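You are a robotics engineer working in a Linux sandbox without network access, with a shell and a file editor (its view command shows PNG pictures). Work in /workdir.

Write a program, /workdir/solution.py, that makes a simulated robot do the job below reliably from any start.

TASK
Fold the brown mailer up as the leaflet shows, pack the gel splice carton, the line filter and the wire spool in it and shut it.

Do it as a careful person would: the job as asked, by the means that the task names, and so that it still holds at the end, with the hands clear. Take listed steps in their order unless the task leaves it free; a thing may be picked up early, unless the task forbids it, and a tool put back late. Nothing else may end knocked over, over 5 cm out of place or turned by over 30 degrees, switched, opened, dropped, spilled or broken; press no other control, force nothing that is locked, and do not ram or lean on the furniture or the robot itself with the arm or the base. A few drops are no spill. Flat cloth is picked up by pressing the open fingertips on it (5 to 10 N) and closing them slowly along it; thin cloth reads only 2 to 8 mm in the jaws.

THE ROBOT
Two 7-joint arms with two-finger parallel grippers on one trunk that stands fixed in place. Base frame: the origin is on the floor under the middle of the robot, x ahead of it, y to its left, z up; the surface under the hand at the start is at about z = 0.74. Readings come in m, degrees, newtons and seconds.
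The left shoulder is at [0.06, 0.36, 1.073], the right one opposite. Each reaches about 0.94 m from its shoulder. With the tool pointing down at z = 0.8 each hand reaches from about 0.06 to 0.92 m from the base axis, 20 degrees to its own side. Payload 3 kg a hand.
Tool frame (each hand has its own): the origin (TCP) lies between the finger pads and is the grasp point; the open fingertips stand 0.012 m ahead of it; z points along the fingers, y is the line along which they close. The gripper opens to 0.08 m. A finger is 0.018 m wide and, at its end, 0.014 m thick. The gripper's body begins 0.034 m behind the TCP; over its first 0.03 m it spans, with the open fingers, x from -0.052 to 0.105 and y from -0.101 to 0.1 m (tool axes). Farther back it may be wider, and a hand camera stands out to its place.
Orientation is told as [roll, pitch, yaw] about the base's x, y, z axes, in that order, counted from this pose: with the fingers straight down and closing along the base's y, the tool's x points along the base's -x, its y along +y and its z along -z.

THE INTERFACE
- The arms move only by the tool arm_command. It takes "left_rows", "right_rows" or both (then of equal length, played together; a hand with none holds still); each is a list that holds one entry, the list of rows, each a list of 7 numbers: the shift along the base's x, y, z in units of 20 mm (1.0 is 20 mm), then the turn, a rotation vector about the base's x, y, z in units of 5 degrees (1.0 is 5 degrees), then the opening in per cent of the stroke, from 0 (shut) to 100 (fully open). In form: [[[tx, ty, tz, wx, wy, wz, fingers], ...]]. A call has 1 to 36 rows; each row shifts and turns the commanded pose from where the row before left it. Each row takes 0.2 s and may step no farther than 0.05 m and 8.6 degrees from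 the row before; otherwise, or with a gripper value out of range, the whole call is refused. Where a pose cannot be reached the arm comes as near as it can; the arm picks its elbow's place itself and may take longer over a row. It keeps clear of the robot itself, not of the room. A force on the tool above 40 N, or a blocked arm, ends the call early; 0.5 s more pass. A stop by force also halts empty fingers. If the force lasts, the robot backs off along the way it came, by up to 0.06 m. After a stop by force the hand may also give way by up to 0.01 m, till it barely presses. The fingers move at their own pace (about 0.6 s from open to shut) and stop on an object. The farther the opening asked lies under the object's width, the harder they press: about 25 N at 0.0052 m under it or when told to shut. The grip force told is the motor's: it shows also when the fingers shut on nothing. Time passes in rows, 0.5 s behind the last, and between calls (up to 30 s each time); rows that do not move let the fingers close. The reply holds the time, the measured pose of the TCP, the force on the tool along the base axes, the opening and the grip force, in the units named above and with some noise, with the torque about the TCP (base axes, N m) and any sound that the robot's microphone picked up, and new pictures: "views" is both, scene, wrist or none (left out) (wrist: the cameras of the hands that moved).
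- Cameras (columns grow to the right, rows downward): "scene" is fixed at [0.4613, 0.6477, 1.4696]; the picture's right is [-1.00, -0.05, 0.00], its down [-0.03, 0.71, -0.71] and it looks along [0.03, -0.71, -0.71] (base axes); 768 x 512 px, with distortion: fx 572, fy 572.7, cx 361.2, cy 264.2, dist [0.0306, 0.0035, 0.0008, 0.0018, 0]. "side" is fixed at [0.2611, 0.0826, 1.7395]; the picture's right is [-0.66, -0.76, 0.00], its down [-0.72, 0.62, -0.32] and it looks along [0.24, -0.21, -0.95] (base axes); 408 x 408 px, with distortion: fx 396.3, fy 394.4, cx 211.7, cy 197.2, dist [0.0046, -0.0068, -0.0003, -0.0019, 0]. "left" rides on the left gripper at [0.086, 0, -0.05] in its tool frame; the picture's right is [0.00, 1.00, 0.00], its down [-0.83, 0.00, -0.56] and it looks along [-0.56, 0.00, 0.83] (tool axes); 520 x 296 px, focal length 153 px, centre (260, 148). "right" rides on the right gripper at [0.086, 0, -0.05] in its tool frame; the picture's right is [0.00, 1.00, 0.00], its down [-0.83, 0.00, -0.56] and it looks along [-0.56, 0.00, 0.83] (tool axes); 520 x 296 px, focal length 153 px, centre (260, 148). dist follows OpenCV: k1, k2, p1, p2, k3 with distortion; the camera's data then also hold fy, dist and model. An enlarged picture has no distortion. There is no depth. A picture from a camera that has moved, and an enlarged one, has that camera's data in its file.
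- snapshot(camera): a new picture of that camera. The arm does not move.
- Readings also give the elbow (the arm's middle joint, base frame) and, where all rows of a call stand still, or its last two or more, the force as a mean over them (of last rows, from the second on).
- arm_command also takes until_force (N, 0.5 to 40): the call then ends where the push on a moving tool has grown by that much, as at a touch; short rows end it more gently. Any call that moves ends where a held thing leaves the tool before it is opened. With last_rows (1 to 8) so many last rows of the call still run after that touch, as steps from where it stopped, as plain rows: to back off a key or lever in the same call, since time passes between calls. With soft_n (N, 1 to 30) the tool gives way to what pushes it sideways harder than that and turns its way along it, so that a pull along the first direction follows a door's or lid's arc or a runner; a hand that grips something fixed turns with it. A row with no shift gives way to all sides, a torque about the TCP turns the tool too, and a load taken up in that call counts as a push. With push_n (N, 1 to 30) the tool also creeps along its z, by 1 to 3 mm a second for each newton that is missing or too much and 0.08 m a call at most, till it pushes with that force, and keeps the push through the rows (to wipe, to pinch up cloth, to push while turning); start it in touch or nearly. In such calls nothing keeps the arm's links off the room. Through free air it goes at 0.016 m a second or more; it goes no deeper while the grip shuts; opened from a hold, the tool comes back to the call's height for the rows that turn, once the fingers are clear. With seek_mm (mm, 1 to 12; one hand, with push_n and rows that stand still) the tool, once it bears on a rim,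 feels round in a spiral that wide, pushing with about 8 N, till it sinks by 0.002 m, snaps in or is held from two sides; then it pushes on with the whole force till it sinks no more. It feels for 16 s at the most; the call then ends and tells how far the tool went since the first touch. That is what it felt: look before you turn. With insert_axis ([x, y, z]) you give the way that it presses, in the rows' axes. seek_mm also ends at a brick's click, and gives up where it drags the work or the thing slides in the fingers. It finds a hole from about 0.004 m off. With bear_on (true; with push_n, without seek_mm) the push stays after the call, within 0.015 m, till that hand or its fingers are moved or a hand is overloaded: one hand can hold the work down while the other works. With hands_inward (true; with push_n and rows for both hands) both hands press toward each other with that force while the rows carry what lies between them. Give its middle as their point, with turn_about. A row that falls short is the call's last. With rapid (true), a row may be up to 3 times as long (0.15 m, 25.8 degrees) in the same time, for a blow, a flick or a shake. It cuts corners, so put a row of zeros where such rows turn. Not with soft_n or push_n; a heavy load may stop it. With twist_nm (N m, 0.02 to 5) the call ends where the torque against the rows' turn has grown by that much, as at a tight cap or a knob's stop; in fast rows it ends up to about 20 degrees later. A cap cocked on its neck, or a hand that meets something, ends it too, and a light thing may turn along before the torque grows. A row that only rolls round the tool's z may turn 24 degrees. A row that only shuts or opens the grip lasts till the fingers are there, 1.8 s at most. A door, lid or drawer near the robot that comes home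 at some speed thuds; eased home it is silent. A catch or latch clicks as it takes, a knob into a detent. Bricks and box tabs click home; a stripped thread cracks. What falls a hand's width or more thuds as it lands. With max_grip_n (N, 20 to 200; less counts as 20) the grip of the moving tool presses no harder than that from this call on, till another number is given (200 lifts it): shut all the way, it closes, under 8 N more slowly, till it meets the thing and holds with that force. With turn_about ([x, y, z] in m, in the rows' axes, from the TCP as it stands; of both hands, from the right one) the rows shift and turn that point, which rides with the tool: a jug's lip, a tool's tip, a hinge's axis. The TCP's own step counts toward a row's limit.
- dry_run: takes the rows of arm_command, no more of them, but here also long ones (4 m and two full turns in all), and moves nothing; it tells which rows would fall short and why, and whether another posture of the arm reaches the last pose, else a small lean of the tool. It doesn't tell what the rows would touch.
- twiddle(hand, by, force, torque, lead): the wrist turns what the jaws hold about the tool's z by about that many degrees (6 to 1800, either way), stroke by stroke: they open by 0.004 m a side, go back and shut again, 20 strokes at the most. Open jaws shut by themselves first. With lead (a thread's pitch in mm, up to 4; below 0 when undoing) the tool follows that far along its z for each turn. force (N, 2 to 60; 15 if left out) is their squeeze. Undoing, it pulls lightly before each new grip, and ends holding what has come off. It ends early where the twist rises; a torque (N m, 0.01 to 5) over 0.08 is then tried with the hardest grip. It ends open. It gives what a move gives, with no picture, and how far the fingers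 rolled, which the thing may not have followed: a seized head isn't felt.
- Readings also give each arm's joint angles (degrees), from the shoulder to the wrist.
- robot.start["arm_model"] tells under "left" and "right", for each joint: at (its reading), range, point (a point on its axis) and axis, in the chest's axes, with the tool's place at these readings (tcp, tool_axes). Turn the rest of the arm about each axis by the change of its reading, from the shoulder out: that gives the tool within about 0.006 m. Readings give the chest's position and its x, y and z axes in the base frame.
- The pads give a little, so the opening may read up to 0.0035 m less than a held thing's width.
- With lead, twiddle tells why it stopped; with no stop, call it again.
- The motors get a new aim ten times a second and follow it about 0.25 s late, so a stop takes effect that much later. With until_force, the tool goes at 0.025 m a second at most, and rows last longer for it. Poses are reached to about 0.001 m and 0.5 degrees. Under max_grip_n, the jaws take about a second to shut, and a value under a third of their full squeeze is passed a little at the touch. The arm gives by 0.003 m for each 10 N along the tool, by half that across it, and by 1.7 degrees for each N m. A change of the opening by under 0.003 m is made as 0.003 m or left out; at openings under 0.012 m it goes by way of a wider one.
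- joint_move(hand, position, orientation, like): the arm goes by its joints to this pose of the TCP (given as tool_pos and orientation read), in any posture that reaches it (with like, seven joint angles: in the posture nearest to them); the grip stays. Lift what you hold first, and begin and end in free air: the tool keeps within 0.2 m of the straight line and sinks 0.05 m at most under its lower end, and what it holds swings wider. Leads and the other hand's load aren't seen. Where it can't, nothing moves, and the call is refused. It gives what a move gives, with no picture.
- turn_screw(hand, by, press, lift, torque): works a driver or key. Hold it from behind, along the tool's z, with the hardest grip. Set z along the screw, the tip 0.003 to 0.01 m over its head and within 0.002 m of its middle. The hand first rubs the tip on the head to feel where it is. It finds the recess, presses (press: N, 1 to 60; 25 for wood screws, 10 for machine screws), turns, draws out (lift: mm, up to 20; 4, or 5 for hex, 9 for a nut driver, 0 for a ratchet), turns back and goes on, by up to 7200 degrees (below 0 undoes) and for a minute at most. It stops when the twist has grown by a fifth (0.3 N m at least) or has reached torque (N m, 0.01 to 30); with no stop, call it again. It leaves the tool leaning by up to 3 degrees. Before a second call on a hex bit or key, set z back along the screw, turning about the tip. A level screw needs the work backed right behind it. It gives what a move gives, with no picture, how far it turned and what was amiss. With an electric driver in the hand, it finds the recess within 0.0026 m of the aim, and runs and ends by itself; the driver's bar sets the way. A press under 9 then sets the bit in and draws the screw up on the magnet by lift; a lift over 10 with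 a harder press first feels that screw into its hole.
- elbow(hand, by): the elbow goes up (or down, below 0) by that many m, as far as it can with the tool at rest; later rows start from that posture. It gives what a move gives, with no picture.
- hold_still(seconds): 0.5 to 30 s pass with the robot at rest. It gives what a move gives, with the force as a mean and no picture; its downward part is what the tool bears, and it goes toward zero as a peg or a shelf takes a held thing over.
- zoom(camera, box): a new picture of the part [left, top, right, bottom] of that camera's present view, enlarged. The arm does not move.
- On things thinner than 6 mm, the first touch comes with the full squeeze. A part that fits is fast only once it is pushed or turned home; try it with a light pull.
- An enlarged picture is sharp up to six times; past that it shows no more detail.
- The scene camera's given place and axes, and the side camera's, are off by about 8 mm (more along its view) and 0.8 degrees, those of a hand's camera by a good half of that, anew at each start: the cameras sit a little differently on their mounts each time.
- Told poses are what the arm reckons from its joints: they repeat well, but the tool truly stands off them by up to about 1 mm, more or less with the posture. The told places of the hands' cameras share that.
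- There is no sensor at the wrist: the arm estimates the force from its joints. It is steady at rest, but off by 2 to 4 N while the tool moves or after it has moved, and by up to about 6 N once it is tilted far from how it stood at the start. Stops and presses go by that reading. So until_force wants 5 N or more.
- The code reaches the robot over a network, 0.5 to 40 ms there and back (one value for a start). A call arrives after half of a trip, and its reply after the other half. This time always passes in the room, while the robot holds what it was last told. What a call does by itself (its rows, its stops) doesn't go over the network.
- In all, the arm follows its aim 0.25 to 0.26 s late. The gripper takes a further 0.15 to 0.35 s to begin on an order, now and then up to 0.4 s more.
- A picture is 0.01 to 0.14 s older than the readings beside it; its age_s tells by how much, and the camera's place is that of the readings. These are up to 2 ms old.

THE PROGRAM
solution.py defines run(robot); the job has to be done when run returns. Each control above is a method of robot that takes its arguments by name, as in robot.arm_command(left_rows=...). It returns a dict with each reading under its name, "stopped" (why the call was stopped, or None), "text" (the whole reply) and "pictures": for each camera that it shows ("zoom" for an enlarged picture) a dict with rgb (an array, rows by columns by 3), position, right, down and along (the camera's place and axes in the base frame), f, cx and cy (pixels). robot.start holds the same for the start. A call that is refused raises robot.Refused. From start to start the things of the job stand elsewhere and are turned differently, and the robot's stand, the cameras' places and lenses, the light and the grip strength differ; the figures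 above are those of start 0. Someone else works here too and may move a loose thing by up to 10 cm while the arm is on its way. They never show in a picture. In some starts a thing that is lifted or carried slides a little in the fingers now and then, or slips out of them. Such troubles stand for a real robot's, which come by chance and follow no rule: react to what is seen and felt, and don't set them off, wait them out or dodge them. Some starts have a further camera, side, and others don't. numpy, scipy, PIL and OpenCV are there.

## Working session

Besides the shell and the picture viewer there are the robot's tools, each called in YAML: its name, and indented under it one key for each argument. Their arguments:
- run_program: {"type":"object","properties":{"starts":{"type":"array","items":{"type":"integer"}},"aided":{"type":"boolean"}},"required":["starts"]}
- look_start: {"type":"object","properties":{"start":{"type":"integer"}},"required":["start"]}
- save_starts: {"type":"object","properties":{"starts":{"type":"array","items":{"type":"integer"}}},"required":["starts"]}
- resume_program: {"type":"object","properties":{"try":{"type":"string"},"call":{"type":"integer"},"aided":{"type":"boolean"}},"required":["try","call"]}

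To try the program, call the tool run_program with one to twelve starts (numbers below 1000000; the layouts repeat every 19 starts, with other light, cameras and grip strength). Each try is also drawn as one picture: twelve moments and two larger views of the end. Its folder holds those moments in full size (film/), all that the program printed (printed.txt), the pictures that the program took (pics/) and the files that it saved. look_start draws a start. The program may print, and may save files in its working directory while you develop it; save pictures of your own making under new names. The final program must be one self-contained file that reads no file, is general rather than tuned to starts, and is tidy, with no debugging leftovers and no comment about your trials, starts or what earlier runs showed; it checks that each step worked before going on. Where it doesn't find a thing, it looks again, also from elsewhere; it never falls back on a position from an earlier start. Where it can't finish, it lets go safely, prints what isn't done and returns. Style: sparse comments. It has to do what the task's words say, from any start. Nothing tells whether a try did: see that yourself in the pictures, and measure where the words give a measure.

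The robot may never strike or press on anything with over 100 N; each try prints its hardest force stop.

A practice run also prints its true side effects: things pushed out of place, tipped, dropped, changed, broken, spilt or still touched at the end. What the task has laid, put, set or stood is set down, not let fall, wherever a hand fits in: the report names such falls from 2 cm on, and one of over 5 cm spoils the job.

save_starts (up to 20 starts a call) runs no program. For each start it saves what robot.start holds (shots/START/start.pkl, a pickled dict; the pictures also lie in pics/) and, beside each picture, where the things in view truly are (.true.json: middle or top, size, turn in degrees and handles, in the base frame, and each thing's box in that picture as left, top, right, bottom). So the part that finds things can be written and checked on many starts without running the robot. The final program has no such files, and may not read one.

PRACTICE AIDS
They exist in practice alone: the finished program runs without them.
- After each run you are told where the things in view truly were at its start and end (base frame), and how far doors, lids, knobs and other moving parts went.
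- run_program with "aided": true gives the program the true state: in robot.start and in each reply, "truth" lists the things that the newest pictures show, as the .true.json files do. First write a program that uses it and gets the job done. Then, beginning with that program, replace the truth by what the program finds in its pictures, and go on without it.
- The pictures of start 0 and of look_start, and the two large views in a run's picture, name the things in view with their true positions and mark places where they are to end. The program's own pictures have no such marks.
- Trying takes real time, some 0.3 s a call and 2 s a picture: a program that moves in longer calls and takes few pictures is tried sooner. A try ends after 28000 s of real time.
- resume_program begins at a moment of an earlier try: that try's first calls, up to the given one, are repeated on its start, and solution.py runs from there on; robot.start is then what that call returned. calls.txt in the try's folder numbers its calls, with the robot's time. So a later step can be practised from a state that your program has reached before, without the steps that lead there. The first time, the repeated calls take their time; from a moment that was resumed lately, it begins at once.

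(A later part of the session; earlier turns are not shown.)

run_program:
  starts: [0,1,3,6,8,10,13,15,16,18]
  aided: true

```text
start 0: the program ran to its end; ended at 223 s after 123 calls; force stops 0; side effects: none; picture: runs/062_start0/film.png
truly, at the start (base frame, m): brown mailer middle [0.452, 0.021, 0.741], turned -118.0 degrees; gel splice carton middle [0.517, -0.306, 0.748], turned -95.0 degrees; brown mailer inside top [0.455, 0.02, 0.743], turned -118.0 degrees; line filter middle [0.484, -0.231, 0.749], turned 176.0 degrees; wire spool middle [0.643, 0.288, 0.748], turned 145.0 degrees; brown mailer left inner wall middle [0.544, 0.193, 0.741], turned to -0.0 degrees (shut 90.0, open 0.0); brown mailer left wall top middle [0.527, 0.161, 0.741], turned to -0.0 degrees (shut 90.0, open 0.0); brown mailer left outer wall middle [0.509, 0.129, 0.741], turned to -0.0 degrees (shut 90.0, open 0.0); brown mailer left back ear middle [0.576, 0.077, 0.741], turned to 0.0 degrees (shut 90.0, open 0.0); brown mailer right lid wing middle [0.552, -0.147, 0.741], turned to 0.0 degrees (shut 90.0, open 0.0); brown mailer left lid wing middle [0.648, 0.032, 0.741], turned to 0.0 degrees (shut 90.0, open 0.0); brown mailer left front ear middle [0.429, 0.156, 0.741], turned to -0.0 degrees (shut 90.0, open 0.0); brown mailer tuck flap middle [0.671, -0.096, 0.741], turned to -0.0 degrees (shut 90.0, open 0.0); brown mailer right back ear middle [0.475, -0.113, 0.741], turned to 0.0 degrees (shut 90.0, open 0.0); brown mailer lid middle [0.6, -0.058, 0.741], turned to -0.0 degrees (shut 90.0, open 0.0); brown mailer back wall middle [0.527, -0.019, 0.741], turned to -0.0 degrees (shut 90.0, open 0.0)
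truly, at the end (base frame, m): brown mailer middle [0.388, -0.002, 0.742], turned -90.0 degrees; gel splice carton middle [0.556, -0.336, 0.748], turned -180.0 degrees; brown mailer inside top [0.392, -0.002, 0.743], turned -90.0 degrees; line filter middle [0.657, -0.266, 0.749], turned 180.0 degrees; wire spool middle [0.643, 0.288, 0.748], turned 145.0 degrees; brown mailer right inner wall middle [0.388, -0.197, 0.742], turned to -0.0 degrees (shut 90.0, open 0.0); brown mailer left inner wall middle [0.388, 0.192, 0.742], turned to -0.0 degrees (shut 90.0, open 0.0); brown mailer right wall top middle [0.388, -0.161, 0.742], turned to -0.0 degrees (shut 90.0, open 0.0); brown mailer left wall top middle [0.388, 0.156, 0.742], turned to -0.0 degrees (shut 90.0, open 0.0); brown mailer right outer wall middle [0.388, -0.124, 0.742], turned to 0.0 degrees (shut 90.0, open 0.0); brown mailer left outer wall middle [0.388, 0.12, 0.742], turned to 0.0 degrees (shut 90.0, open 0.0); brown mailer right front ear middle [0.305, -0.11, 0.742], turned to 0.0 degrees (shut 90.0, open 0.0); brown mailer left front ear middle [0.305, 0.105, 0.742], turned to 0.0 degrees (shut 90.0, open 0.0); brown mailer right back ear middle [0.472, -0.11, 0.742], turned to 0.0 degrees (shut 90.0, open 0.0); brown mailer left back ear middle [0.472, 0.105, 0.742], turned to 0.0 degrees (shut 90.0, open 0.0); brown mailer right lid wing middle [0.556, -0.104, 0.742], turned to 0.0 degrees (shut 90.0, open 0.0)
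truly, parts that move: brown mailer left inner wall turns from 90 (shut) to 0 (open) degrees: -0 at the start, -0 to -0 on the way, -0 at the end; brown mailer left wall top turns from 90 (shut) to 0 (open) degrees: -0 at the start, -0 to -0 on the way, -0 at the end; brown mailer left outer wall turns from 90 (shut) to 0 (open) degrees: -0 at the start, -0 to -0 on the way, 0 at the end; brown mailer left back ear turns from 90 (shut) to 0 (open) degrees: 0 at the start, 0 to 0 on the way, 0 at the end; brown mailer right lid wing turns from 90 (shut) to 0 (open) degrees: 0 at the start, 0 to 0 on the way, 0 at the end; brown mailer left lid wing turns from 90 (shut) to 0 (open) degrees: 0 at the start, 0 to 0 on the way, 0 at the end; brown mailer left front ear turns from 90 (shut) to 0 (open) degrees: -0 at the start, -0 to -0 on the way, 0 at the end; brown mailer tuck flap turns from 90 (shut) to 0 (open) degrees: -0 at the start, -0 to -0 on the way, -0 at the end
raise the front wall: a pose is out of reach
raise the front wall: a pose is out of reach
raise the front wall: a pose is out of reach
raise the front wall: a pose is out of reach
TROUBLE 123 Trouble('failed: raise the front wall') []

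start 1: the program ran to its end; ended at 199 s after 112 calls; force stops 0; side effects: none; picture: runs/062_start1/film.png
truly, at the start (base frame, m): brown mailer middle [0.363, 0.025, 0.741], turned -101.0 degrees; gel splice carton middle [0.444, -0.267, 0.748], turned 155.0 degrees; brown mailer inside top [0.367, 0.024, 0.743], turned -101.0 degrees; line filter middle [0.573, -0.212, 0.749], turned 142.0 degrees; wire spool middle [0.49, 0.294, 0.748], turned -80.0 degrees; brown mailer left lid wing middle [0.547, 0.093, 0.741], turned to 0.0 degrees (shut 90.0, open 0.0); brown mailer left back ear middle [0.466, 0.115, 0.741], turned to 0.0 degrees (shut 90.0, open 0.0); brown mailer right lid wing middle [0.509, -0.107, 0.741], turned to 0.0 degrees (shut 90.0, open 0.0); brown mailer left inner wall middle [0.4, 0.216, 0.741], turned to -0.0 degrees (shut 90.0, open 0.0); brown mailer left wall top middle [0.393, 0.181, 0.741], turned to -0.0 degrees (shut 90.0, open 0.0); brown mailer left outer wall middle [0.386, 0.145, 0.741], turned to -0.0 degrees (shut 90.0, open 0.0); brown mailer lid middle [0.529, -0.007, 0.741], turned to -0.0 degrees (shut 90.0, open 0.0); brown mailer right back ear middle [0.425, -0.097, 0.741], turned to 0.0 degrees (shut 90.0, open 0.0); brown mailer back wall middle [0.447, 0.009, 0.741], turned to -0.0 degrees (shut 90.0, open 0.0); brown mailer tuck flap middle [0.607, -0.022, 0.741], turned to -0.0 degrees (shut 90.0, open 0.0); brown mailer right inner wall middle [0.326, -0.166, 0.741], turned to -0.0 degrees (shut 90.0, open 0.0)
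truly, at the end (base frame, m): brown mailer middle [0.34, -0.003, 0.742], turned -90.0 degrees; gel splice carton middle [0.518, -0.348, 0.748], turned -180.0 degrees; brown mailer inside top [0.344, -0.003, 0.743], turned -90.0 degrees; line filter middle [0.573, -0.212, 0.749], turned 142.0 degrees; wire spool middle [0.49, 0.294, 0.748], turned -80.0 degrees; brown mailer right inner wall middle [0.34, -0.198, 0.742], turned to -0.0 degrees (shut 90.0, open 0.0); brown mailer left inner wall middle [0.34, 0.192, 0.742], turned to 0.0 degrees (shut 90.0, open 0.0); brown mailer right wall top middle [0.34, -0.162, 0.742], turned to -0.0 degrees (shut 90.0, open 0.0); brown mailer left wall top middle [0.34, 0.156, 0.742], turned to -0.0 degrees (shut 90.0, open 0.0); brown mailer right outer wall middle [0.34, -0.125, 0.742], turned to 0.0 degrees (shut 90.0, open 0.0); brown mailer left outer wall middle [0.34, 0.119, 0.742], turned to 0.0 degrees (shut 90.0, open 0.0); brown mailer right back ear middle [0.423, -0.11, 0.742], turned to 0.0 degrees (shut 90.0, open 0.0); brown mailer left back ear middle [0.424, 0.105, 0.742], turned to 0.1 degrees (shut 90.0, open 0.0); brown mailer right front ear middle [0.256, -0.11, 0.742], turned to 0.0 degrees (shut 90.0, open 0.0); brown mailer left front ear middle [0.257, 0.105, 0.742], turned to 0.0 degrees (shut 90.0, open 0.0); brown mailer left lid wing middle [0.508, 0.099, 0.742], turned to 0.0 degrees (shut 90.0, open 0.0)
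truly, parts that move: brown mailer left lid wing turns from 90 (shut) to 0 (open) degrees: 0 at the start, 0 to 0 on the way, 0 at the end; brown mailer left back ear turns from 90 (shut) to 0 (open) degrees: 0 at the start, 0 to 0.1 on the way, 0.1 at the end; brown mailer right lid wing turns from 90 (shut) to 0 (open) degrees: 0 at the start, 0 to 0 on the way, 0 at the end; brown mailer left inner wall turns from 90 (shut) to 0 (open) degrees: -0 at the start, -0 to -0 on the way, 0 at the end; brown mailer left wall top turns from 90 (shut) to 0 (open) degrees: -0 at the start, -0 to -0 on the way, -0 at the end; brown mailer left outer wall turns from 90 (shut) to 0 (open) degrees: -0 at the start, -0 to -0 on the way, 0 at the end; brown mailer lid turns from 90 (shut) to 0 (open) degrees: -0 at the start, -0 to -0 on the way, -0 at the end; brown mailer right back ear turns from 90 (shut) to 0 (open) degrees: 0 at the start, 0 to 0 on the way, 0 at the end
raise the front wall: a pose is out of reach
raise the front wall: a pose is out of reach
raise the front wall: a pose is out of reach
raise the front wall: a pose is out of reach
TROUBLE 112 Trouble('failed: raise the front wall') []

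start 3: the program ran to its end; ended at 289 s after 146 calls; force stops 0; side effects: none; picture: runs/062_start3/film.png
truly, at the start (base frame, m): brown mailer middle [0.496, -0.047, 0.741], turned 129.0 degrees; gel splice carton middle [0.542, -0.302, 0.748], turned -42.0 degrees; brown mailer inside top [0.493, -0.05, 0.743], turned 129.0 degrees; line filter middle [0.393, -0.323, 0.749], turned 117.0 degrees; wire spool middle [0.645, 0.257, 0.748], turned -103.0 degrees; brown mailer right front ear middle [0.493, 0.089, 0.741], turned to -0.0 degrees (shut 90.0, open 0.0); brown mailer left lid wing middle [0.429, -0.232, 0.741], turned to 0.0 degrees (shut 90.0, open 0.0); brown mailer right outer wall middle [0.419, 0.048, 0.741], turned to -0.0 degrees (shut 90.0, open 0.0); brown mailer right wall top middle [0.396, 0.076, 0.741], turned to -0.0 degrees (shut 90.0, open 0.0); brown mailer right inner wall middle [0.373, 0.104, 0.741], turned to -0.0 degrees (shut 90.0, open 0.0); brown mailer front wall middle [0.562, 0.006, 0.741], turned to 0.0 degrees (shut 90.0, open 0.0); brown mailer left back ear middle [0.499, -0.183, 0.741], turned to 0.0 degrees (shut 90.0, open 0.0); brown mailer right back ear middle [0.363, -0.016, 0.741], turned to 0.0 degrees (shut 90.0, open 0.0); brown mailer tuck flap middle [0.303, -0.204, 0.741], turned to -0.0 degrees (shut 90.0, open 0.0); brown mailer lid middle [0.365, -0.153, 0.741], turned to -0.0 degrees (shut 90.0, open 0.0); brown mailer back wall middle [0.43, -0.101, 0.741], turned to -0.0 degrees (shut 90.0, open 0.0)
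truly, at the end (base frame, m): brown mailer middle [0.388, 0.028, 0.742], turned -90.0 degrees; gel splice carton middle [0.542, -0.302, 0.748], turned -42.0 degrees; brown mailer inside top [0.392, 0.028, 0.743], turned -90.0 degrees; line filter middle [0.393, -0.323, 0.749], turned 117.0 degrees; wire spool middle [0.696, 0.29, 0.748], turned -103.0 degrees; brown mailer right inner wall middle [0.386, -0.167, 0.742], turned to -0.0 degrees (shut 90.0, open 0.0); brown mailer left inner wall middle [0.389, 0.223, 0.742], turned to -0.0 degrees (shut 90.0, open 0.0); brown mailer right wall top middle [0.387, -0.131, 0.742], turned to -0.0 degrees (shut 90.0, open 0.0); brown mailer left wall top middle [0.389, 0.187, 0.742], turned to -0.0 degrees (shut 90.0, open 0.0); brown mailer right outer wall middle [0.387, -0.094, 0.742], turned to 0.0 degrees (shut 90.0, open 0.0); brown mailer left outer wall middle [0.389, 0.15, 0.742], turned to 0.0 degrees (shut 90.0, open 0.0); brown mailer right front ear middle [0.304, -0.079, 0.742], turned to 0.0 degrees (shut 90.0, open 0.0); brown mailer left front ear middle [0.305, 0.136, 0.742], turned to 0.0 degrees (shut 90.0, open 0.0); brown mailer right back ear middle [0.471, -0.08, 0.742], turned to 0.0 degrees (shut 90.0, open 0.0); brown mailer left back ear middle [0.472, 0.135, 0.742], turned to 0.0 degrees (shut 90.0, open 0.0); brown mailer right lid wing middle [0.555, -0.075, 0.742], turned to 0.0 degrees (shut 90.0, open 0.0)
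truly, parts that move: brown mailer right front ear turns from 90 (shut) to 0 (open) degrees: -0 at the start, -0 to -0 on the way, 0 at the end; brown mailer left lid wing turns from 90 (shut) to 0 (open) degrees: 0 at the start, 0 to 0 on the way, 0 at the end; brown mailer right outer wall turns from 90 (shut) to 0 (open) degrees: -0 at the start, -0 to -0 on the way, 0 at the end; brown mailer right wall top turns from 90 (shut) to 0 (open) degrees: -0 at the start, -0 to -0 on the way, -0 at the end; brown mailer right inner wall turns from 90 (shut) to 0 (open) degrees: -0 at the start, -0 to -0 on the way, -0 at the end; brown mailer front wall turns from 90 (shut) to 0 (open) degrees: 0 at the start, 0 to 0 on the way, 0 at the end; brown mailer left back ear turns from 90 (shut) to 0 (open) degrees: 0 at the start, 0 to 0 on the way, 0 at the end; brown mailer right back ear turns from 90 (shut) to 0 (open) degrees: 0 at the start, 0 to 0 on the way, 0 at the end
raise the front wall: a pose is out of reach
raise the front wall: a pose is out of reach
raise the front wall: a pose is out of reach
raise the front wall: a pose is out of reach
TROUBLE 146 Trouble('failed: raise the front wall') []

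start 6: the program ran to its end; ended at 330 s after 165 calls; force stops 0; side effects: none; picture: runs/062_start6/film.png
truly, at the start (base frame, m): brown mailer middle [0.552, 0.057, 0.741], turned 109.0 degrees; gel splice carton middle [0.379, -0.243, 0.748], turned -127.0 degrees; brown mailer inside top [0.549, 0.056, 0.743], turned 109.0 degrees; line filter middle [0.649, -0.231, 0.749], turned 94.0 degrees; wire spool middle [0.682, 0.26, 0.748], turned -74.0 degrees; brown mailer right wall top middle [0.501, 0.207, 0.741], turned to -0.0 degrees (shut 90.0, open 0.0); brown mailer right inner wall middle [0.489, 0.241, 0.741], turned to -0.0 degrees (shut 90.0, open 0.0); brown mailer right outer wall middle [0.513, 0.172, 0.741], turned to -0.0 degrees (shut 90.0, open 0.0); brown mailer right back ear middle [0.438, 0.132, 0.741], turned to 0.0 degrees (shut 90.0, open 0.0); brown mailer right front ear middle [0.597, 0.186, 0.741], turned to -0.0 degrees (shut 90.0, open 0.0); brown mailer right lid wing middle [0.361, 0.099, 0.741], turned to 0.0 degrees (shut 90.0, open 0.0); brown mailer back wall middle [0.472, 0.029, 0.741], turned to -0.0 degrees (shut 90.0, open 0.0); brown mailer front wall middle [0.632, 0.084, 0.741], turned to 0.0 degrees (shut 90.0, open 0.0); brown mailer left inner wall middle [0.615, -0.127, 0.741], turned to -0.0 degrees (shut 90.0, open 0.0); brown mailer left back ear middle [0.508, -0.072, 0.741], turned to 0.0 degrees (shut 90.0, open 0.0); brown mailer lid middle [0.393, 0.002, 0.741], turned to -0.0 degrees (shut 90.0, open 0.0)
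truly, at the end (base frame, m): brown mailer middle [0.389, 0.0, 0.742], turned -90.0 degrees; gel splice carton middle [0.535, -0.368, 0.748], turned 180.0 degrees; brown mailer inside top [0.393, 0.0, 0.743], turned -90.0 degrees; line filter middle [0.666, -0.309, 0.749], turned 180.0 degrees; wire spool middle [0.682, 0.26, 0.748], turned -74.0 degrees; brown mailer left inner wall middle [0.388, 0.195, 0.742], turned to -0.0 degrees (shut 90.0, open 0.0); brown mailer right inner wall middle [0.39, -0.195, 0.742], turned to -0.0 degrees (shut 90.0, open 0.0); brown mailer left wall top middle [0.388, 0.159, 0.742], turned to -0.0 degrees (shut 90.0, open 0.0); brown mailer right wall top middle [0.39, -0.159, 0.742], turned to -0.0 degrees (shut 90.0, open 0.0); brown mailer left outer wall middle [0.388, 0.122, 0.742], turned to 0.0 degrees (shut 90.0, open 0.0); brown mailer right outer wall middle [0.389, -0.122, 0.742], turned to 0.0 degrees (shut 90.0, open 0.0); brown mailer right front ear middle [0.306, -0.108, 0.742], turned to 0.0 degrees (shut 90.0, open 0.0); brown mailer left front ear middle [0.305, 0.107, 0.742], turned to 0.0 degrees (shut 90.0, open 0.0); brown mailer left back ear middle [0.472, 0.108, 0.742], turned to 0.0 degrees (shut 90.0, open 0.0); brown mailer right back ear middle [0.473, -0.107, 0.742], turned to 0.0 degrees (shut 90.0, open 0.0); brown mailer left lid wing middle [0.556, 0.103, 0.742], turned to 0.0 degrees (shut 90.0, open 0.0)
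truly, parts that move: brown mailer right wall top turns from 90 (shut) to 0 (open) degrees: -0 at the start, -0 to -0 on the way, -0 at the end; brown mailer right inner wall turns from 90 (shut) to 0 (open) degrees: -0 at the start, -0 to -0 on the way, -0 at the end; brown mailer right outer wall turns from 90 (shut) to 0 (open) degrees: -0 at the start, -0 to -0 on the way, 0 at the end; brown mailer right back ear turns from 90 (shut) to 0 (open) degrees: 0 at the start, 0 to 0 on the way, 0 at the end; brown mailer right front ear turns from 90 (shut) to 0 (open) degrees: -0 at the start, -0 to -0 on the way, 0 at the end; brown mailer right lid wing turns from 90 (shut) to 0 (open) degrees: 0 at the start, 0 to 0 on the way, 0 at the end; brown mailer back wall turns from 90 (shut) to 0 (open) degrees: -0 at the start, -0 to -0 on the way, 0 at the end; brown mailer front wall turns from 90 (shut) to 0 (open) degrees: 0 at the start, 0 to 0 on the way, 0 at the end
raise the front wall: a pose is out of reach
raise the front wall: a pose is out of reach
raise the front wall: a pose is out of reach
raise the front wall: a pose is out of reach
TROUBLE 165 Trouble('failed: raise the front wall') []

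start 8: the program ran to its end; ended at 630 s after 356 calls; force stops 0; side effects: none; picture: runs/062_start8/film.png
truly, at the start (base frame, m): brown mailer middle [0.446, 0.049, 0.741], turned -92.0 degrees; gel splice carton middle [0.581, -0.149, 0.748], turned -104.0 degrees; brown mailer inside top [0.45, 0.049, 0.743], turned -92.0 degrees; line filter middle [0.361, -0.244, 0.749], turned 73.0 degrees; wire spool middle [0.724, 0.237, 0.748], turned -102.0 degrees; brown mailer left inner wall middle [0.453, 0.244, 0.741], turned to -0.0 degrees (shut 90.0, open 0.0); brown mailer left wall top middle [0.451, 0.208, 0.741], turned to -0.0 degrees (shut 90.0, open 0.0); brown mailer left outer wall middle [0.45, 0.171, 0.741], turned to -0.0 degrees (shut 90.0, open 0.0); brown mailer left back ear middle [0.533, 0.154, 0.741], turned to 0.0 degrees (shut 90.0, open 0.0); brown mailer left front ear middle [0.366, 0.159, 0.741], turned to -0.0 degrees (shut 90.0, open 0.0); brown mailer right inner wall middle [0.44, -0.146, 0.741], turned to -0.0 degrees (shut 90.0, open 0.0); brown mailer left lid wing middle [0.617, 0.145, 0.741], turned to 0.0 degrees (shut 90.0, open 0.0); brown mailer right wall top middle [0.441, -0.11, 0.741], turned to -0.0 degrees (shut 90.0, open 0.0); brown mailer back wall middle [0.531, 0.046, 0.741], turned to -0.0 degrees (shut 90.0, open 0.0); brown mailer front wall middle [0.362, 0.052, 0.741], turned to 0.0 degrees (shut 90.0, open 0.0); brown mailer right back ear middle [0.526, -0.061, 0.741], turned to 0.0 degrees (shut 90.0, open 0.0)
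truly, at the end (base frame, m): brown mailer middle [0.435, 0.034, 0.741], turned -84.0 degrees; gel splice carton middle [0.437, 0.01, 0.751], turned -174.0 degrees; brown mailer inside top [0.439, 0.035, 0.743], turned -84.0 degrees; line filter middle [0.432, 0.062, 0.752], turned 6.0 degrees; wire spool middle [0.429, 0.012, 0.768], turned -96.0 degrees; brown mailer right lid wing middle [0.466, -0.039, 0.857], turned to 93.0 degrees (shut 90.0, open 0.0); brown mailer left lid wing middle [0.451, 0.112, 0.857], turned to 94.1 degrees (shut 90.0, open 0.0); brown mailer right wall top middle [0.444, -0.051, 0.809], turned to 89.9 degrees (shut 90.0, open 0.0); brown mailer left wall top middle [0.426, 0.119, 0.808], turned to 93.3 degrees (shut 90.0, open 0.0); brown mailer right front ear middle [0.415, -0.053, 0.774], turned to 89.5 degrees (shut 90.0, open 0.0); brown mailer right outer wall middle [0.444, -0.054, 0.775], turned to 89.6 degrees (shut 90.0, open 0.0); brown mailer right inner wall middle [0.443, -0.047, 0.776], turned to 89.5 degrees (shut 90.0, open 0.0); brown mailer left outer wall middle [0.426, 0.122, 0.775], turned to 89.6 degrees (shut 90.0, open 0.0); brown mailer right back ear middle [0.472, -0.048, 0.773], turned to 89.5 degrees (shut 90.0, open 0.0); brown mailer left back ear middle [0.454, 0.122, 0.773], turned to 89.5 degrees (shut 90.0, open 0.0); brown mailer left inner wall middle [0.427, 0.115, 0.775], turned to 86.1 degrees (shut 90.0, open 0.0)
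truly, parts that move: brown mailer left inner wall turns from 90 (shut) to 0 (open) degrees: -0 at the start, -0 to 110.9 on the way, 86.1 at the end; brown mailer left wall top turns from 90 (shut) to 0 (open) degrees: -0 at the start, -0 to 99.2 on the way, 93.3 at the end; brown mailer left outer wall turns from 90 (shut) to 0 (open) degrees: -0 at the start, -0 to 90.5 on the way, 89.6 at the end; brown mailer left back ear turns from 90 (shut) to 0 (open) degrees: 0 at the start, 0 to 152.8 on the way, 89.5 at the end; brown mailer left front ear turns from 90 (shut) to 0 (open) degrees: -0 at the start, -14.6 to 155.7 on the way, 89.5 at the end; brown mailer right inner wall turns from 90 (shut) to 0 (open) degrees: -0 at the start, -0 to 116.5 on the way, 89.5 at the end; brown mailer left lid wing turns from 90 (shut) to 0 (open) degrees: 0 at the start, -0.8 to 159 on the way, 94.1 at the end; brown mailer right wall top turns from 90 (shut) to 0 (open) degrees: -0 at the start, -0 to 97.7 on the way, 89.9 at the end
fold in the left wing: a pose is out of reach
fold in the left wing: the tuck flap is not in the fingers
fold in the left wing: the tuck flap is not in the fingers
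fold in the left wing: the tuck flap is not in the fingers
TROUBLE 356 Trouble('failed: fold in the left wing') []

start 10: the program ran to its end; ended at 221 s after 124 calls; force stops 0; side effects: none; picture: runs/062_start10/film.png
truly, at the start (base frame, m): brown mailer middle [0.421, 0.092, 0.741], turned -62.0 degrees; gel splice carton middle [0.367, -0.145, 0.748], turned 25.0 degrees; brown mailer inside top [0.424, 0.094, 0.743], turned -62.0 degrees; line filter middle [0.559, -0.144, 0.749], turned 36.0 degrees; wire spool middle [0.703, 0.313, 0.748], turned 7.0 degrees; brown mailer left lid wing middle [0.521, 0.261, 0.741], turned to 0.0 degrees (shut 90.0, open 0.0); brown mailer right inner wall middle [0.513, -0.079, 0.741], turned to -0.0 degrees (shut 90.0, open 0.0); brown mailer left back ear middle [0.444, 0.227, 0.741], turned to 0.0 degrees (shut 90.0, open 0.0); brown mailer tuck flap middle [0.64, 0.209, 0.741], turned to -0.0 degrees (shut 90.0, open 0.0); brown mailer lid middle [0.569, 0.172, 0.741], turned to -0.0 degrees (shut 90.0, open 0.0); brown mailer right wall top middle [0.496, -0.048, 0.741], turned to -0.0 degrees (shut 90.0, open 0.0); brown mailer back wall middle [0.496, 0.132, 0.741], turned to -0.0 degrees (shut 90.0, open 0.0); brown mailer left wall top middle [0.346, 0.232, 0.741], turned to -0.0 degrees (shut 90.0, open 0.0); brown mailer left inner wall middle [0.329, 0.264, 0.741], turned to -0.0 degrees (shut 90.0, open 0.0); brown mailer right outer wall middle [0.478, -0.015, 0.741], turned to -0.0 degrees (shut 90.0, open 0.0); brown mailer left outer wall middle [0.363, 0.2, 0.741], turned to -0.0 degrees (shut 90.0, open 0.0)
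truly, at the end (base frame, m): brown mailer middle [0.386, 0.034, 0.742], turned -91.0 degrees; gel splice carton middle [0.595, -0.267, 0.748], turned 0.0 degrees; brown mailer inside top [0.39, 0.034, 0.743], turned -91.0 degrees; line filter middle [0.696, -0.189, 0.749], turned -1.0 degrees; wire spool middle [0.703, 0.313, 0.748], turned 7.0 degrees; brown mailer left inner wall middle [0.388, 0.229, 0.742], turned to -0.0 degrees (shut 90.0, open 0.0); brown mailer right inner wall middle [0.384, -0.16, 0.742], turned to -0.0 degrees (shut 90.0, open 0.0); brown mailer left wall top middle [0.388, 0.193, 0.742], turned to -0.0 degrees (shut 90.0, open 0.0); brown mailer right wall top middle [0.384, -0.125, 0.742], turned to -0.0 degrees (shut 90.0, open 0.0); brown mailer left outer wall middle [0.388, 0.156, 0.742], turned to 0.4 degrees (shut 90.0, open 0.0); brown mailer right outer wall middle [0.385, -0.088, 0.742], turned to 0.0 degrees (shut 90.0, open 0.0); brown mailer left front ear middle [0.304, 0.143, 0.742], turned to 0.0 degrees (shut 90.0, open 0.0); brown mailer right front ear middle [0.301, -0.072, 0.742], turned to 0.0 degrees (shut 90.0, open 0.0); brown mailer left back ear middle [0.471, 0.141, 0.742], turned to 0.1 degrees (shut 90.0, open 0.0); brown mailer right back ear middle [0.468, -0.074, 0.742], turned to 0.0 degrees (shut 90.0, open 0.0); brown mailer right lid wing middle [0.553, -0.069, 0.742], turned to 0.0 degrees (shut 90.0, open 0.0)
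truly, parts that move: brown mailer left lid wing turns from 90 (shut) to 0 (open) degrees: 0 at the start, 0 to 0 on the way, 0 at the end; brown mailer right inner wall turns from 90 (shut) to 0 (open) degrees: -0 at the start, -0 to -0 on the way, -0 at the end; brown mailer left back ear turns from 90 (shut) to 0 (open) degrees: 0 at the start, 0 to 0.1 on the way, 0.1 at the end; brown mailer tuck flap turns from 90 (shut) to 0 (open) degrees: -0 at the start, -0 to -0 on the way, -0 at the end; brown mailer lid turns from 90 (shut) to 0 (open) degrees: -0 at the start, -0 to -0 on the way, -0 at the end; brown mailer right wall top turns from 90 (shut) to 0 (open) degrees: -0 at the start, -0 to -0 on the way, -0 at the end; brown mailer back wall turns from 90 (shut) to 0 (open) degrees: -0 at the start, -0 to -0 on the way, 0 at the end; brown mailer left wall top turns from 90 (shut) to 0 (open) degrees: -0 at the start, -0 to -0 on the way, -0 at the end
raise the front wall: a pose is out of reach
raise the front wall: a pose is out of reach
raise the front wall: a pose is out of reach
raise the front wall: a pose is out of reach
TROUBLE 124 Trouble('failed: raise the front wall') []

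start 13: the program ran to its end; ended at 205 s after 106 calls; force stops 0; side effects: none; picture: runs/062_start13/film.png
truly, at the start (base frame, m): brown mailer middle [0.418, 0.014, 0.741], turned -123.0 degrees; gel splice carton middle [0.407, -0.345, 0.748], turned 72.0 degrees; brown mailer inside top [0.422, 0.012, 0.743], turned -123.0 degrees; line filter middle [0.496, -0.265, 0.749], turned 28.0 degrees; wire spool middle [0.519, 0.321, 0.748], turned 153.0 degrees; brown mailer left inner wall middle [0.525, 0.178, 0.741], turned to -0.0 degrees (shut 90.0, open 0.0); brown mailer left wall top middle [0.505, 0.148, 0.741], turned to -0.0 degrees (shut 90.0, open 0.0); brown mailer left outer wall middle [0.485, 0.117, 0.741], turned to -0.0 degrees (shut 90.0, open 0.0); brown mailer tuck flap middle [0.626, -0.121, 0.741], turned to -0.0 degrees (shut 90.0, open 0.0); brown mailer right lid wing middle [0.504, -0.162, 0.741], turned to 0.0 degrees (shut 90.0, open 0.0); brown mailer left back ear middle [0.547, 0.059, 0.741], turned to 0.0 degrees (shut 90.0, open 0.0); brown mailer left front ear middle [0.407, 0.15, 0.741], turned to -0.0 degrees (shut 90.0, open 0.0); brown mailer lid middle [0.56, -0.078, 0.741], turned to -0.0 degrees (shut 90.0, open 0.0); brown mailer left lid wing middle [0.615, 0.008, 0.741], turned to 0.0 degrees (shut 90.0, open 0.0); leaflet middle [0.804, -0.035, 0.873], turned -82.0 degrees; brown mailer right back ear middle [0.43, -0.121, 0.741], turned to 0.0 degrees (shut 90.0, open 0.0)
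truly, at the end (base frame, m): brown mailer middle [0.338, -0.012, 0.742], turned -89.0 degrees; gel splice carton middle [0.569, -0.368, 0.748], turned 0.0 degrees; brown mailer inside top [0.342, -0.012, 0.743], turned -89.0 degrees; line filter middle [0.496, -0.265, 0.749], turned 28.0 degrees; wire spool middle [0.519, 0.321, 0.748], turned 153.0 degrees; brown mailer right inner wall middle [0.343, -0.207, 0.742], turned to -0.0 degrees (shut 90.0, open 0.0); brown mailer left inner wall middle [0.334, 0.183, 0.742], turned to -0.0 degrees (shut 90.0, open 0.0); brown mailer right wall top middle [0.342, -0.171, 0.742], turned to -0.0 degrees (shut 90.0, open 0.0); brown mailer left wall top middle [0.335, 0.147, 0.742], turned to -0.0 degrees (shut 90.0, open 0.0); brown mailer right outer wall middle [0.341, -0.134, 0.742], turned to 0.0 degrees (shut 90.0, open 0.0); brown mailer left outer wall middle [0.335, 0.11, 0.742], turned to 0.0 degrees (shut 90.0, open 0.0); brown mailer left back ear middle [0.419, 0.098, 0.742], turned to 0.0 degrees (shut 90.0, open 0.0); brown mailer right back ear middle [0.424, -0.118, 0.742], turned to 0.0 degrees (shut 90.0, open 0.0); brown mailer right front ear middle [0.257, -0.122, 0.742], turned to 0.0 degrees (shut 90.0, open 0.0); brown mailer left front ear middle [0.252, 0.094, 0.742], turned to 0.0 degrees (shut 90.0, open 0.0); brown mailer left lid wing middle [0.504, 0.094, 0.742], turned to 0.0 degrees (shut 90.0, open 0.0)
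truly, parts that move: brown mailer left inner wall turns from 90 (shut) to 0 (open) degrees: -0 at the start, -0 to -0 on the way, -0 at the end; brown mailer left wall top turns from 90 (shut) to 0 (open) degrees: -0 at the start, -0 to -0 on the way, -0 at the end; brown mailer left outer wall turns from 90 (shut) to 0 (open) degrees: -0 at the start, -0 to -0 on the way, 0 at the end; brown mailer tuck flap turns from 90 (shut) to 0 (open) degrees: -0 at the start, -0 to -0 on the way, -0 at the end; brown mailer right lid wing turns from 90 (shut) to 0 (open) degrees: 0 at the start, 0 to 0 on the way, 0 at the end; brown mailer left back ear turns from 90 (shut) to 0 (open) degrees: 0 at the start, 0 to 0 on the way, 0 at the end; brown mailer left front ear turns from 90 (shut) to 0 (open) degrees: -0 at the start, -0 to -0 on the way, 0 at the end; brown mailer lid turns from 90 (shut) to 0 (open) degrees: -0 at the start, -0 to 0.1 on the way, 0 at the end
raise the front wall: a pose is out of reach
raise the front wall: a pose is out of reach
raise the front wall: a pose is out of reach
raise the front wall: a pose is out of reach
TROUBLE 106 Trouble('failed: raise the front wall') []

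start 15: the program ran to its end; ended at 222 s after 122 calls; force stops 0; side effects: none; picture: runs/062_start15/film.png
truly, at the start (base frame, m): brown mailer middle [0.395, 0.077, 0.741], turned -111.0 degrees; gel splice carton middle [0.376, -0.209, 0.748], turned -162.0 degrees; brown mailer inside top [0.398, 0.076, 0.743], turned -111.0 degrees; line filter middle [0.497, -0.186, 0.749], turned 131.0 degrees; wire spool middle [0.569, 0.371, 0.748], turned -2.0 degrees; brown mailer left back ear middle [0.511, 0.148, 0.741], turned to 0.0 degrees (shut 90.0, open 0.0); brown mailer left inner wall middle [0.464, 0.259, 0.741], turned to -0.0 degrees (shut 90.0, open 0.0); brown mailer left lid wing middle [0.588, 0.112, 0.741], turned to 0.0 degrees (shut 90.0, open 0.0); brown mailer left wall top middle [0.451, 0.226, 0.741], turned to -0.0 degrees (shut 90.0, open 0.0); brown mailer left outer wall middle [0.438, 0.191, 0.741], turned to -0.0 degrees (shut 90.0, open 0.0); brown mailer right lid wing middle [0.515, -0.078, 0.741], turned to 0.0 degrees (shut 90.0, open 0.0); brown mailer tuck flap middle [0.626, -0.011, 0.741], turned to -0.0 degrees (shut 90.0, open 0.0); brown mailer back wall middle [0.474, 0.047, 0.741], turned to -0.0 degrees (shut 90.0, open 0.0); brown mailer lid middle [0.552, 0.017, 0.741], turned to -0.0 degrees (shut 90.0, open 0.0); brown mailer right back ear middle [0.434, -0.053, 0.741], turned to 0.0 degrees (shut 90.0, open 0.0); brown mailer left front ear middle [0.355, 0.207, 0.741], turned to -0.0 degrees (shut 90.0, open 0.0)
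truly, at the end (base frame, m): brown mailer middle [0.389, 0.023, 0.741], turned -90.0 degrees; gel splice carton middle [0.595, -0.265, 0.748], turned -179.0 degrees; brown mailer inside top [0.393, 0.023, 0.743], turned -90.0 degrees; line filter middle [0.694, -0.184, 0.749], turned 180.0 degrees; wire spool middle [0.569, 0.371, 0.748], turned -2.0 degrees; brown mailer left inner wall middle [0.39, 0.218, 0.742], turned to -0.0 degrees (shut 90.0, open 0.0); brown mailer right inner wall middle [0.388, -0.171, 0.742], turned to -0.0 degrees (shut 90.0, open 0.0); brown mailer left wall top middle [0.39, 0.182, 0.742], turned to -0.0 degrees (shut 90.0, open 0.0); brown mailer right wall top middle [0.388, -0.136, 0.742], turned to -0.0 degrees (shut 90.0, open 0.0); brown mailer left outer wall middle [0.39, 0.145, 0.742], turned to 0.0 degrees (shut 90.0, open 0.0); brown mailer right outer wall middle [0.389, -0.099, 0.742], turned to 0.0 degrees (shut 90.0, open 0.0); brown mailer left front ear middle [0.306, 0.131, 0.742], turned to 0.0 degrees (shut 90.0, open 0.0); brown mailer right front ear middle [0.305, -0.084, 0.742], turned to 0.0 degrees (shut 90.0, open 0.0); brown mailer left back ear middle [0.473, 0.131, 0.742], turned to 0.0 degrees (shut 90.0, open 0.0); brown mailer right back ear middle [0.472, -0.085, 0.742], turned to 0.1 degrees (shut 90.0, open 0.0); brown mailer right lid wing middle [0.557, -0.079, 0.742], turned to 0.0 degrees (shut 90.0, open 0.0)
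truly, parts that move: brown mailer left back ear turns from 90 (shut) to 0 (open) degrees: 0 at the start, 0 to 0 on the way, 0 at the end; brown mailer left inner wall turns from 90 (shut) to 0 (open) degrees: -0 at the start, -0 to -0 on the way, -0 at the end; brown mailer left lid wing turns from 90 (shut) to 0 (open) degrees: 0 at the start, 0 to 0 on the way, 0 at the end; brown mailer left wall top turns from 90 (shut) to 0 (open) degrees: -0 at the start, -0 to -0 on the way, -0 at the end; brown mailer left outer wall turns from 90 (shut) to 0 (open) degrees: -0 at the start, -0 to -0 on the way, 0 at the end; brown mailer right lid wing turns from 90 (shut) to 0 (open) degrees: 0 at the start, 0 to 0 on the way, 0 at the end; brown mailer tuck flap turns from 90 (shut) to 0 (open) degrees: -0 at the start, -0 to -0 on the way, -0 at the end; brown mailer back wall turns from 90 (shut) to 0 (open) degrees: -0 at the start, -0 to -0 on the way, 0 at the end
raise the front wall: a pose is out of reach
raise the front wall: a pose is out of reach
raise the front wall: a pose is out of reach
raise the front wall: a pose is out of reach
TROUBLE 122 Trouble('failed: raise the front wall') []

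start 16: the program ran to its end; ended at 250 s after 138 calls; force stops 0; side effects: none; picture: runs/062_start16/film.png
truly, at the start (base frame, m): brown mailer middle [0.371, 0.151, 0.741], turned -97.0 degrees; gel splice carton middle [0.404, -0.166, 0.748], turned 101.0 degrees; brown mailer inside top [0.375, 0.151, 0.743], turned -97.0 degrees; line filter middle [0.595, -0.056, 0.749], turned 125.0 degrees; wire spool middle [0.582, 0.331, 0.748], turned -114.0 degrees; brown mailer left inner wall middle [0.396, 0.344, 0.741], turned to -0.0 degrees (shut 90.0, open 0.0); splice tray middle [0.585, 0.575, 0.745], turned -1.0 degrees; brown mailer left back ear middle [0.468, 0.247, 0.741], turned to 0.0 degrees (shut 90.0, open 0.0); brown mailer left wall top middle [0.391, 0.309, 0.741], turned to -0.0 degrees (shut 90.0, open 0.0); brown mailer left lid wing middle [0.551, 0.23, 0.741], turned to 0.0 degrees (shut 90.0, open 0.0); brown mailer left outer wall middle [0.387, 0.272, 0.741], turned to -0.0 degrees (shut 90.0, open 0.0); splice tray middle [0.585, 0.66, 0.745], turned 2.0 degrees; brown mailer right lid wing middle [0.524, 0.029, 0.741], turned to 0.0 degrees (shut 90.0, open 0.0); tray lid middle [0.76, 0.575, 0.752], turned 0.0 degrees; brown mailer left front ear middle [0.302, 0.269, 0.741], turned to -0.0 degrees (shut 90.0, open 0.0); brown mailer lid middle [0.538, 0.129, 0.741], turned to -0.0 degrees (shut 90.0, open 0.0)
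truly, at the end (base frame, m): brown mailer middle [0.336, 0.025, 0.742], turned -90.0 degrees; gel splice carton middle [0.532, -0.257, 0.748], turned 180.0 degrees; brown mailer inside top [0.34, 0.025, 0.743], turned -90.0 degrees; line filter middle [0.654, -0.188, 0.749], turned 179.0 degrees; wire spool middle [0.582, 0.331, 0.748], turned -114.0 degrees; brown mailer right inner wall middle [0.336, -0.17, 0.742], turned to -0.0 degrees (shut 90.0, open 0.0); brown mailer left inner wall middle [0.335, 0.22, 0.742], turned to -0.0 degrees (shut 90.0, open 0.0); brown mailer left wall top middle [0.335, 0.184, 0.742], turned to -0.0 degrees (shut 90.0, open 0.0); brown mailer right wall top middle [0.336, -0.134, 0.742], turned to 0.0 degrees (shut 90.0, open 0.0); brown mailer left outer wall middle [0.335, 0.147, 0.742], turned to 0.0 degrees (shut 90.0, open 0.0); brown mailer right outer wall middle [0.336, -0.097, 0.742], turned to -0.0 degrees (shut 90.0, open 0.0); brown mailer left back ear middle [0.419, 0.133, 0.742], turned to 0.1 degrees (shut 90.0, open 0.0); brown mailer right back ear middle [0.419, -0.082, 0.742], turned to 0.0 degrees (shut 90.0, open 0.0); brown mailer right front ear middle [0.252, -0.083, 0.742], turned to 0.0 degrees (shut 90.0, open 0.0); brown mailer left front ear middle [0.252, 0.133, 0.742], turned to 0.0 degrees (shut 90.0, open 0.0); brown mailer left lid wing middle [0.503, 0.127, 0.742], turned to 0.0 degrees (shut 90.0, open 0.0)
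truly, parts that move: brown mailer left inner wall turns from 90 (shut) to 0 (open) degrees: -0 at the start, -0 to -0 on the way, -0 at the end; brown mailer left back ear turns from 90 (shut) to 0 (open) degrees: 0 at the start, 0 to 0.1 on the way, 0.1 at the end; brown mailer left wall top turns from 90 (shut) to 0 (open) degrees: -0 at the start, -0 to -0 on the way, -0 at the end; brown mailer left lid wing turns from 90 (shut) to 0 (open) degrees: 0 at the start, 0 to 0 on the way, 0 at the end; brown mailer left outer wall turns from 90 (shut) to 0 (open) degrees: -0 at the start, -0 to -0 on the way, 0 at the end; brown mailer right lid wing turns from 90 (shut) to 0 (open) degrees: 0 at the start, 0 to 0 on the way, 0 at the end; brown mailer left front ear turns from 90 (shut) to 0 (open) degrees: -0 at the start, -0 to -0 on the way, 0 at the end; brown mailer lid turns from 90 (shut) to 0 (open) degrees: -0 at the start, -0 to -0 on the way, 0 at the end
raise the front wall: a pose is out of reach
raise the front wall: a pose is out of reach
raise the front wall: a pose is out of reach
raise the front wall: a pose is out of reach
TROUBLE 138 Trouble('failed: raise the front wall') []

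start 18: the program ran to its end; ended at 197 s after 104 calls; force stops 0; side effects: none; picture: runs/062_start18/film.png
truly, at the start (base frame, m): brown mailer middle [0.384, 0.106, 0.741], turned -97.0 degrees; gel splice carton middle [0.369, -0.262, 0.748], turned -102.0 degrees; brown mailer inside top [0.388, 0.106, 0.743], turned -97.0 degrees; line filter middle [0.594, -0.185, 0.749], turned 12.0 degrees; wire spool middle [0.503, 0.354, 0.748], turned 136.0 degrees; brown mailer left inner wall middle [0.406, 0.3, 0.741], turned to -0.0 degrees (shut 90.0, open 0.0); brown mailer left lid wing middle [0.562, 0.187, 0.741], turned to 0.0 degrees (shut 90.0, open 0.0); brown mailer left back ear middle [0.479, 0.203, 0.741], turned to 0.0 degrees (shut 90.0, open 0.0); splice tray middle [0.635, 0.575, 0.745], turned -1.0 degrees; brown mailer left wall top middle [0.402, 0.264, 0.741], turned to -0.0 degrees (shut 90.0, open 0.0); brown mailer left outer wall middle [0.398, 0.227, 0.741], turned to -0.0 degrees (shut 90.0, open 0.0); splice tray middle [0.635, 0.66, 0.745], turned 2.0 degrees; brown mailer lid middle [0.551, 0.086, 0.741], turned to -0.0 degrees (shut 90.0, open 0.0); tray lid middle [0.81, 0.575, 0.752], turned 0.0 degrees; brown mailer back wall middle [0.468, 0.096, 0.741], turned to -0.0 degrees (shut 90.0, open 0.0); brown mailer tuck flap middle [0.63, 0.077, 0.741], turned to -0.0 degrees (shut 90.0, open 0.0)
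truly, at the end (base frame, m): brown mailer middle [0.389, 0.028, 0.742], turned -90.0 degrees; gel splice carton middle [0.689, -0.27, 0.748], turned -180.0 degrees; brown mailer inside top [0.393, 0.028, 0.743], turned -90.0 degrees; line filter middle [0.594, -0.185, 0.749], turned 12.0 degrees; wire spool middle [0.503, 0.354, 0.748], turned 136.0 degrees; brown mailer left inner wall middle [0.389, 0.223, 0.742], turned to -0.0 degrees (shut 90.0, open 0.0); brown mailer right inner wall middle [0.39, -0.167, 0.742], turned to -0.0 degrees (shut 90.0, open 0.0); brown mailer left wall top middle [0.389, 0.187, 0.742], turned to -0.0 degrees (shut 90.0, open 0.0); brown mailer right wall top middle [0.39, -0.131, 0.742], turned to -0.0 degrees (shut 90.0, open 0.0); brown mailer left outer wall middle [0.389, 0.15, 0.742], turned to 0.0 degrees (shut 90.0, open 0.0); brown mailer right outer wall middle [0.389, -0.094, 0.742], turned to 0.0 degrees (shut 90.0, open 0.0); brown mailer left front ear middle [0.306, 0.136, 0.742], turned to 0.0 degrees (shut 90.0, open 0.0); brown mailer right front ear middle [0.306, -0.079, 0.742], turned to 0.0 degrees (shut 90.0, open 0.0); brown mailer left back ear middle [0.473, 0.136, 0.742], turned to 0.1 degrees (shut 90.0, open 0.0); brown mailer right back ear middle [0.473, -0.079, 0.742], turned to 0.0 degrees (shut 90.0, open 0.0); brown mailer left lid wing middle [0.557, 0.13, 0.742], turned to 0.0 degrees (shut 90.0, open 0.0)
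truly, parts that move: brown mailer left inner wall turns from 90 (shut) to 0 (open) degrees: -0 at the start, -0 to -0 on the way, -0 at the end; brown mailer left lid wing turns from 90 (shut) to 0 (open) degrees: 0 at the start, 0 to 0 on the way, 0 at the end; brown mailer left back ear turns from 90 (shut) to 0 (open) degrees: 0 at the start, 0 to 0.1 on the way, 0.1 at the end; brown mailer left wall top turns from 90 (shut) to 0 (open) degrees: -0 at the start, -0 to -0 on the way, -0 at the end; brown mailer left outer wall turns from 90 (shut) to 0 (open) degrees: -0 at the start, -0 to -0 on the way, 0 at the end; brown mailer lid turns from 90 (shut) to 0 (open) degrees: -0 at the start, -0 to -0 on the way, 0 at the end; brown mailer back wall turns from 90 (shut) to 0 (open) degrees: -0 at the start, -0 to -0 on the way, 0 at the end; brown mailer tuck flap turns from 90 (shut) to 0 (open) degrees: -0 at the start, -0 to -0 on the way, -0 at the end
raise the front wall: a pose is out of reach
raise the front wall: a pose is out of reach
raise the front wall: a pose is out of reach
raise the front wall: a pose is out of reach
TROUBLE 104 Trouble('failed: raise the front wall') []
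```

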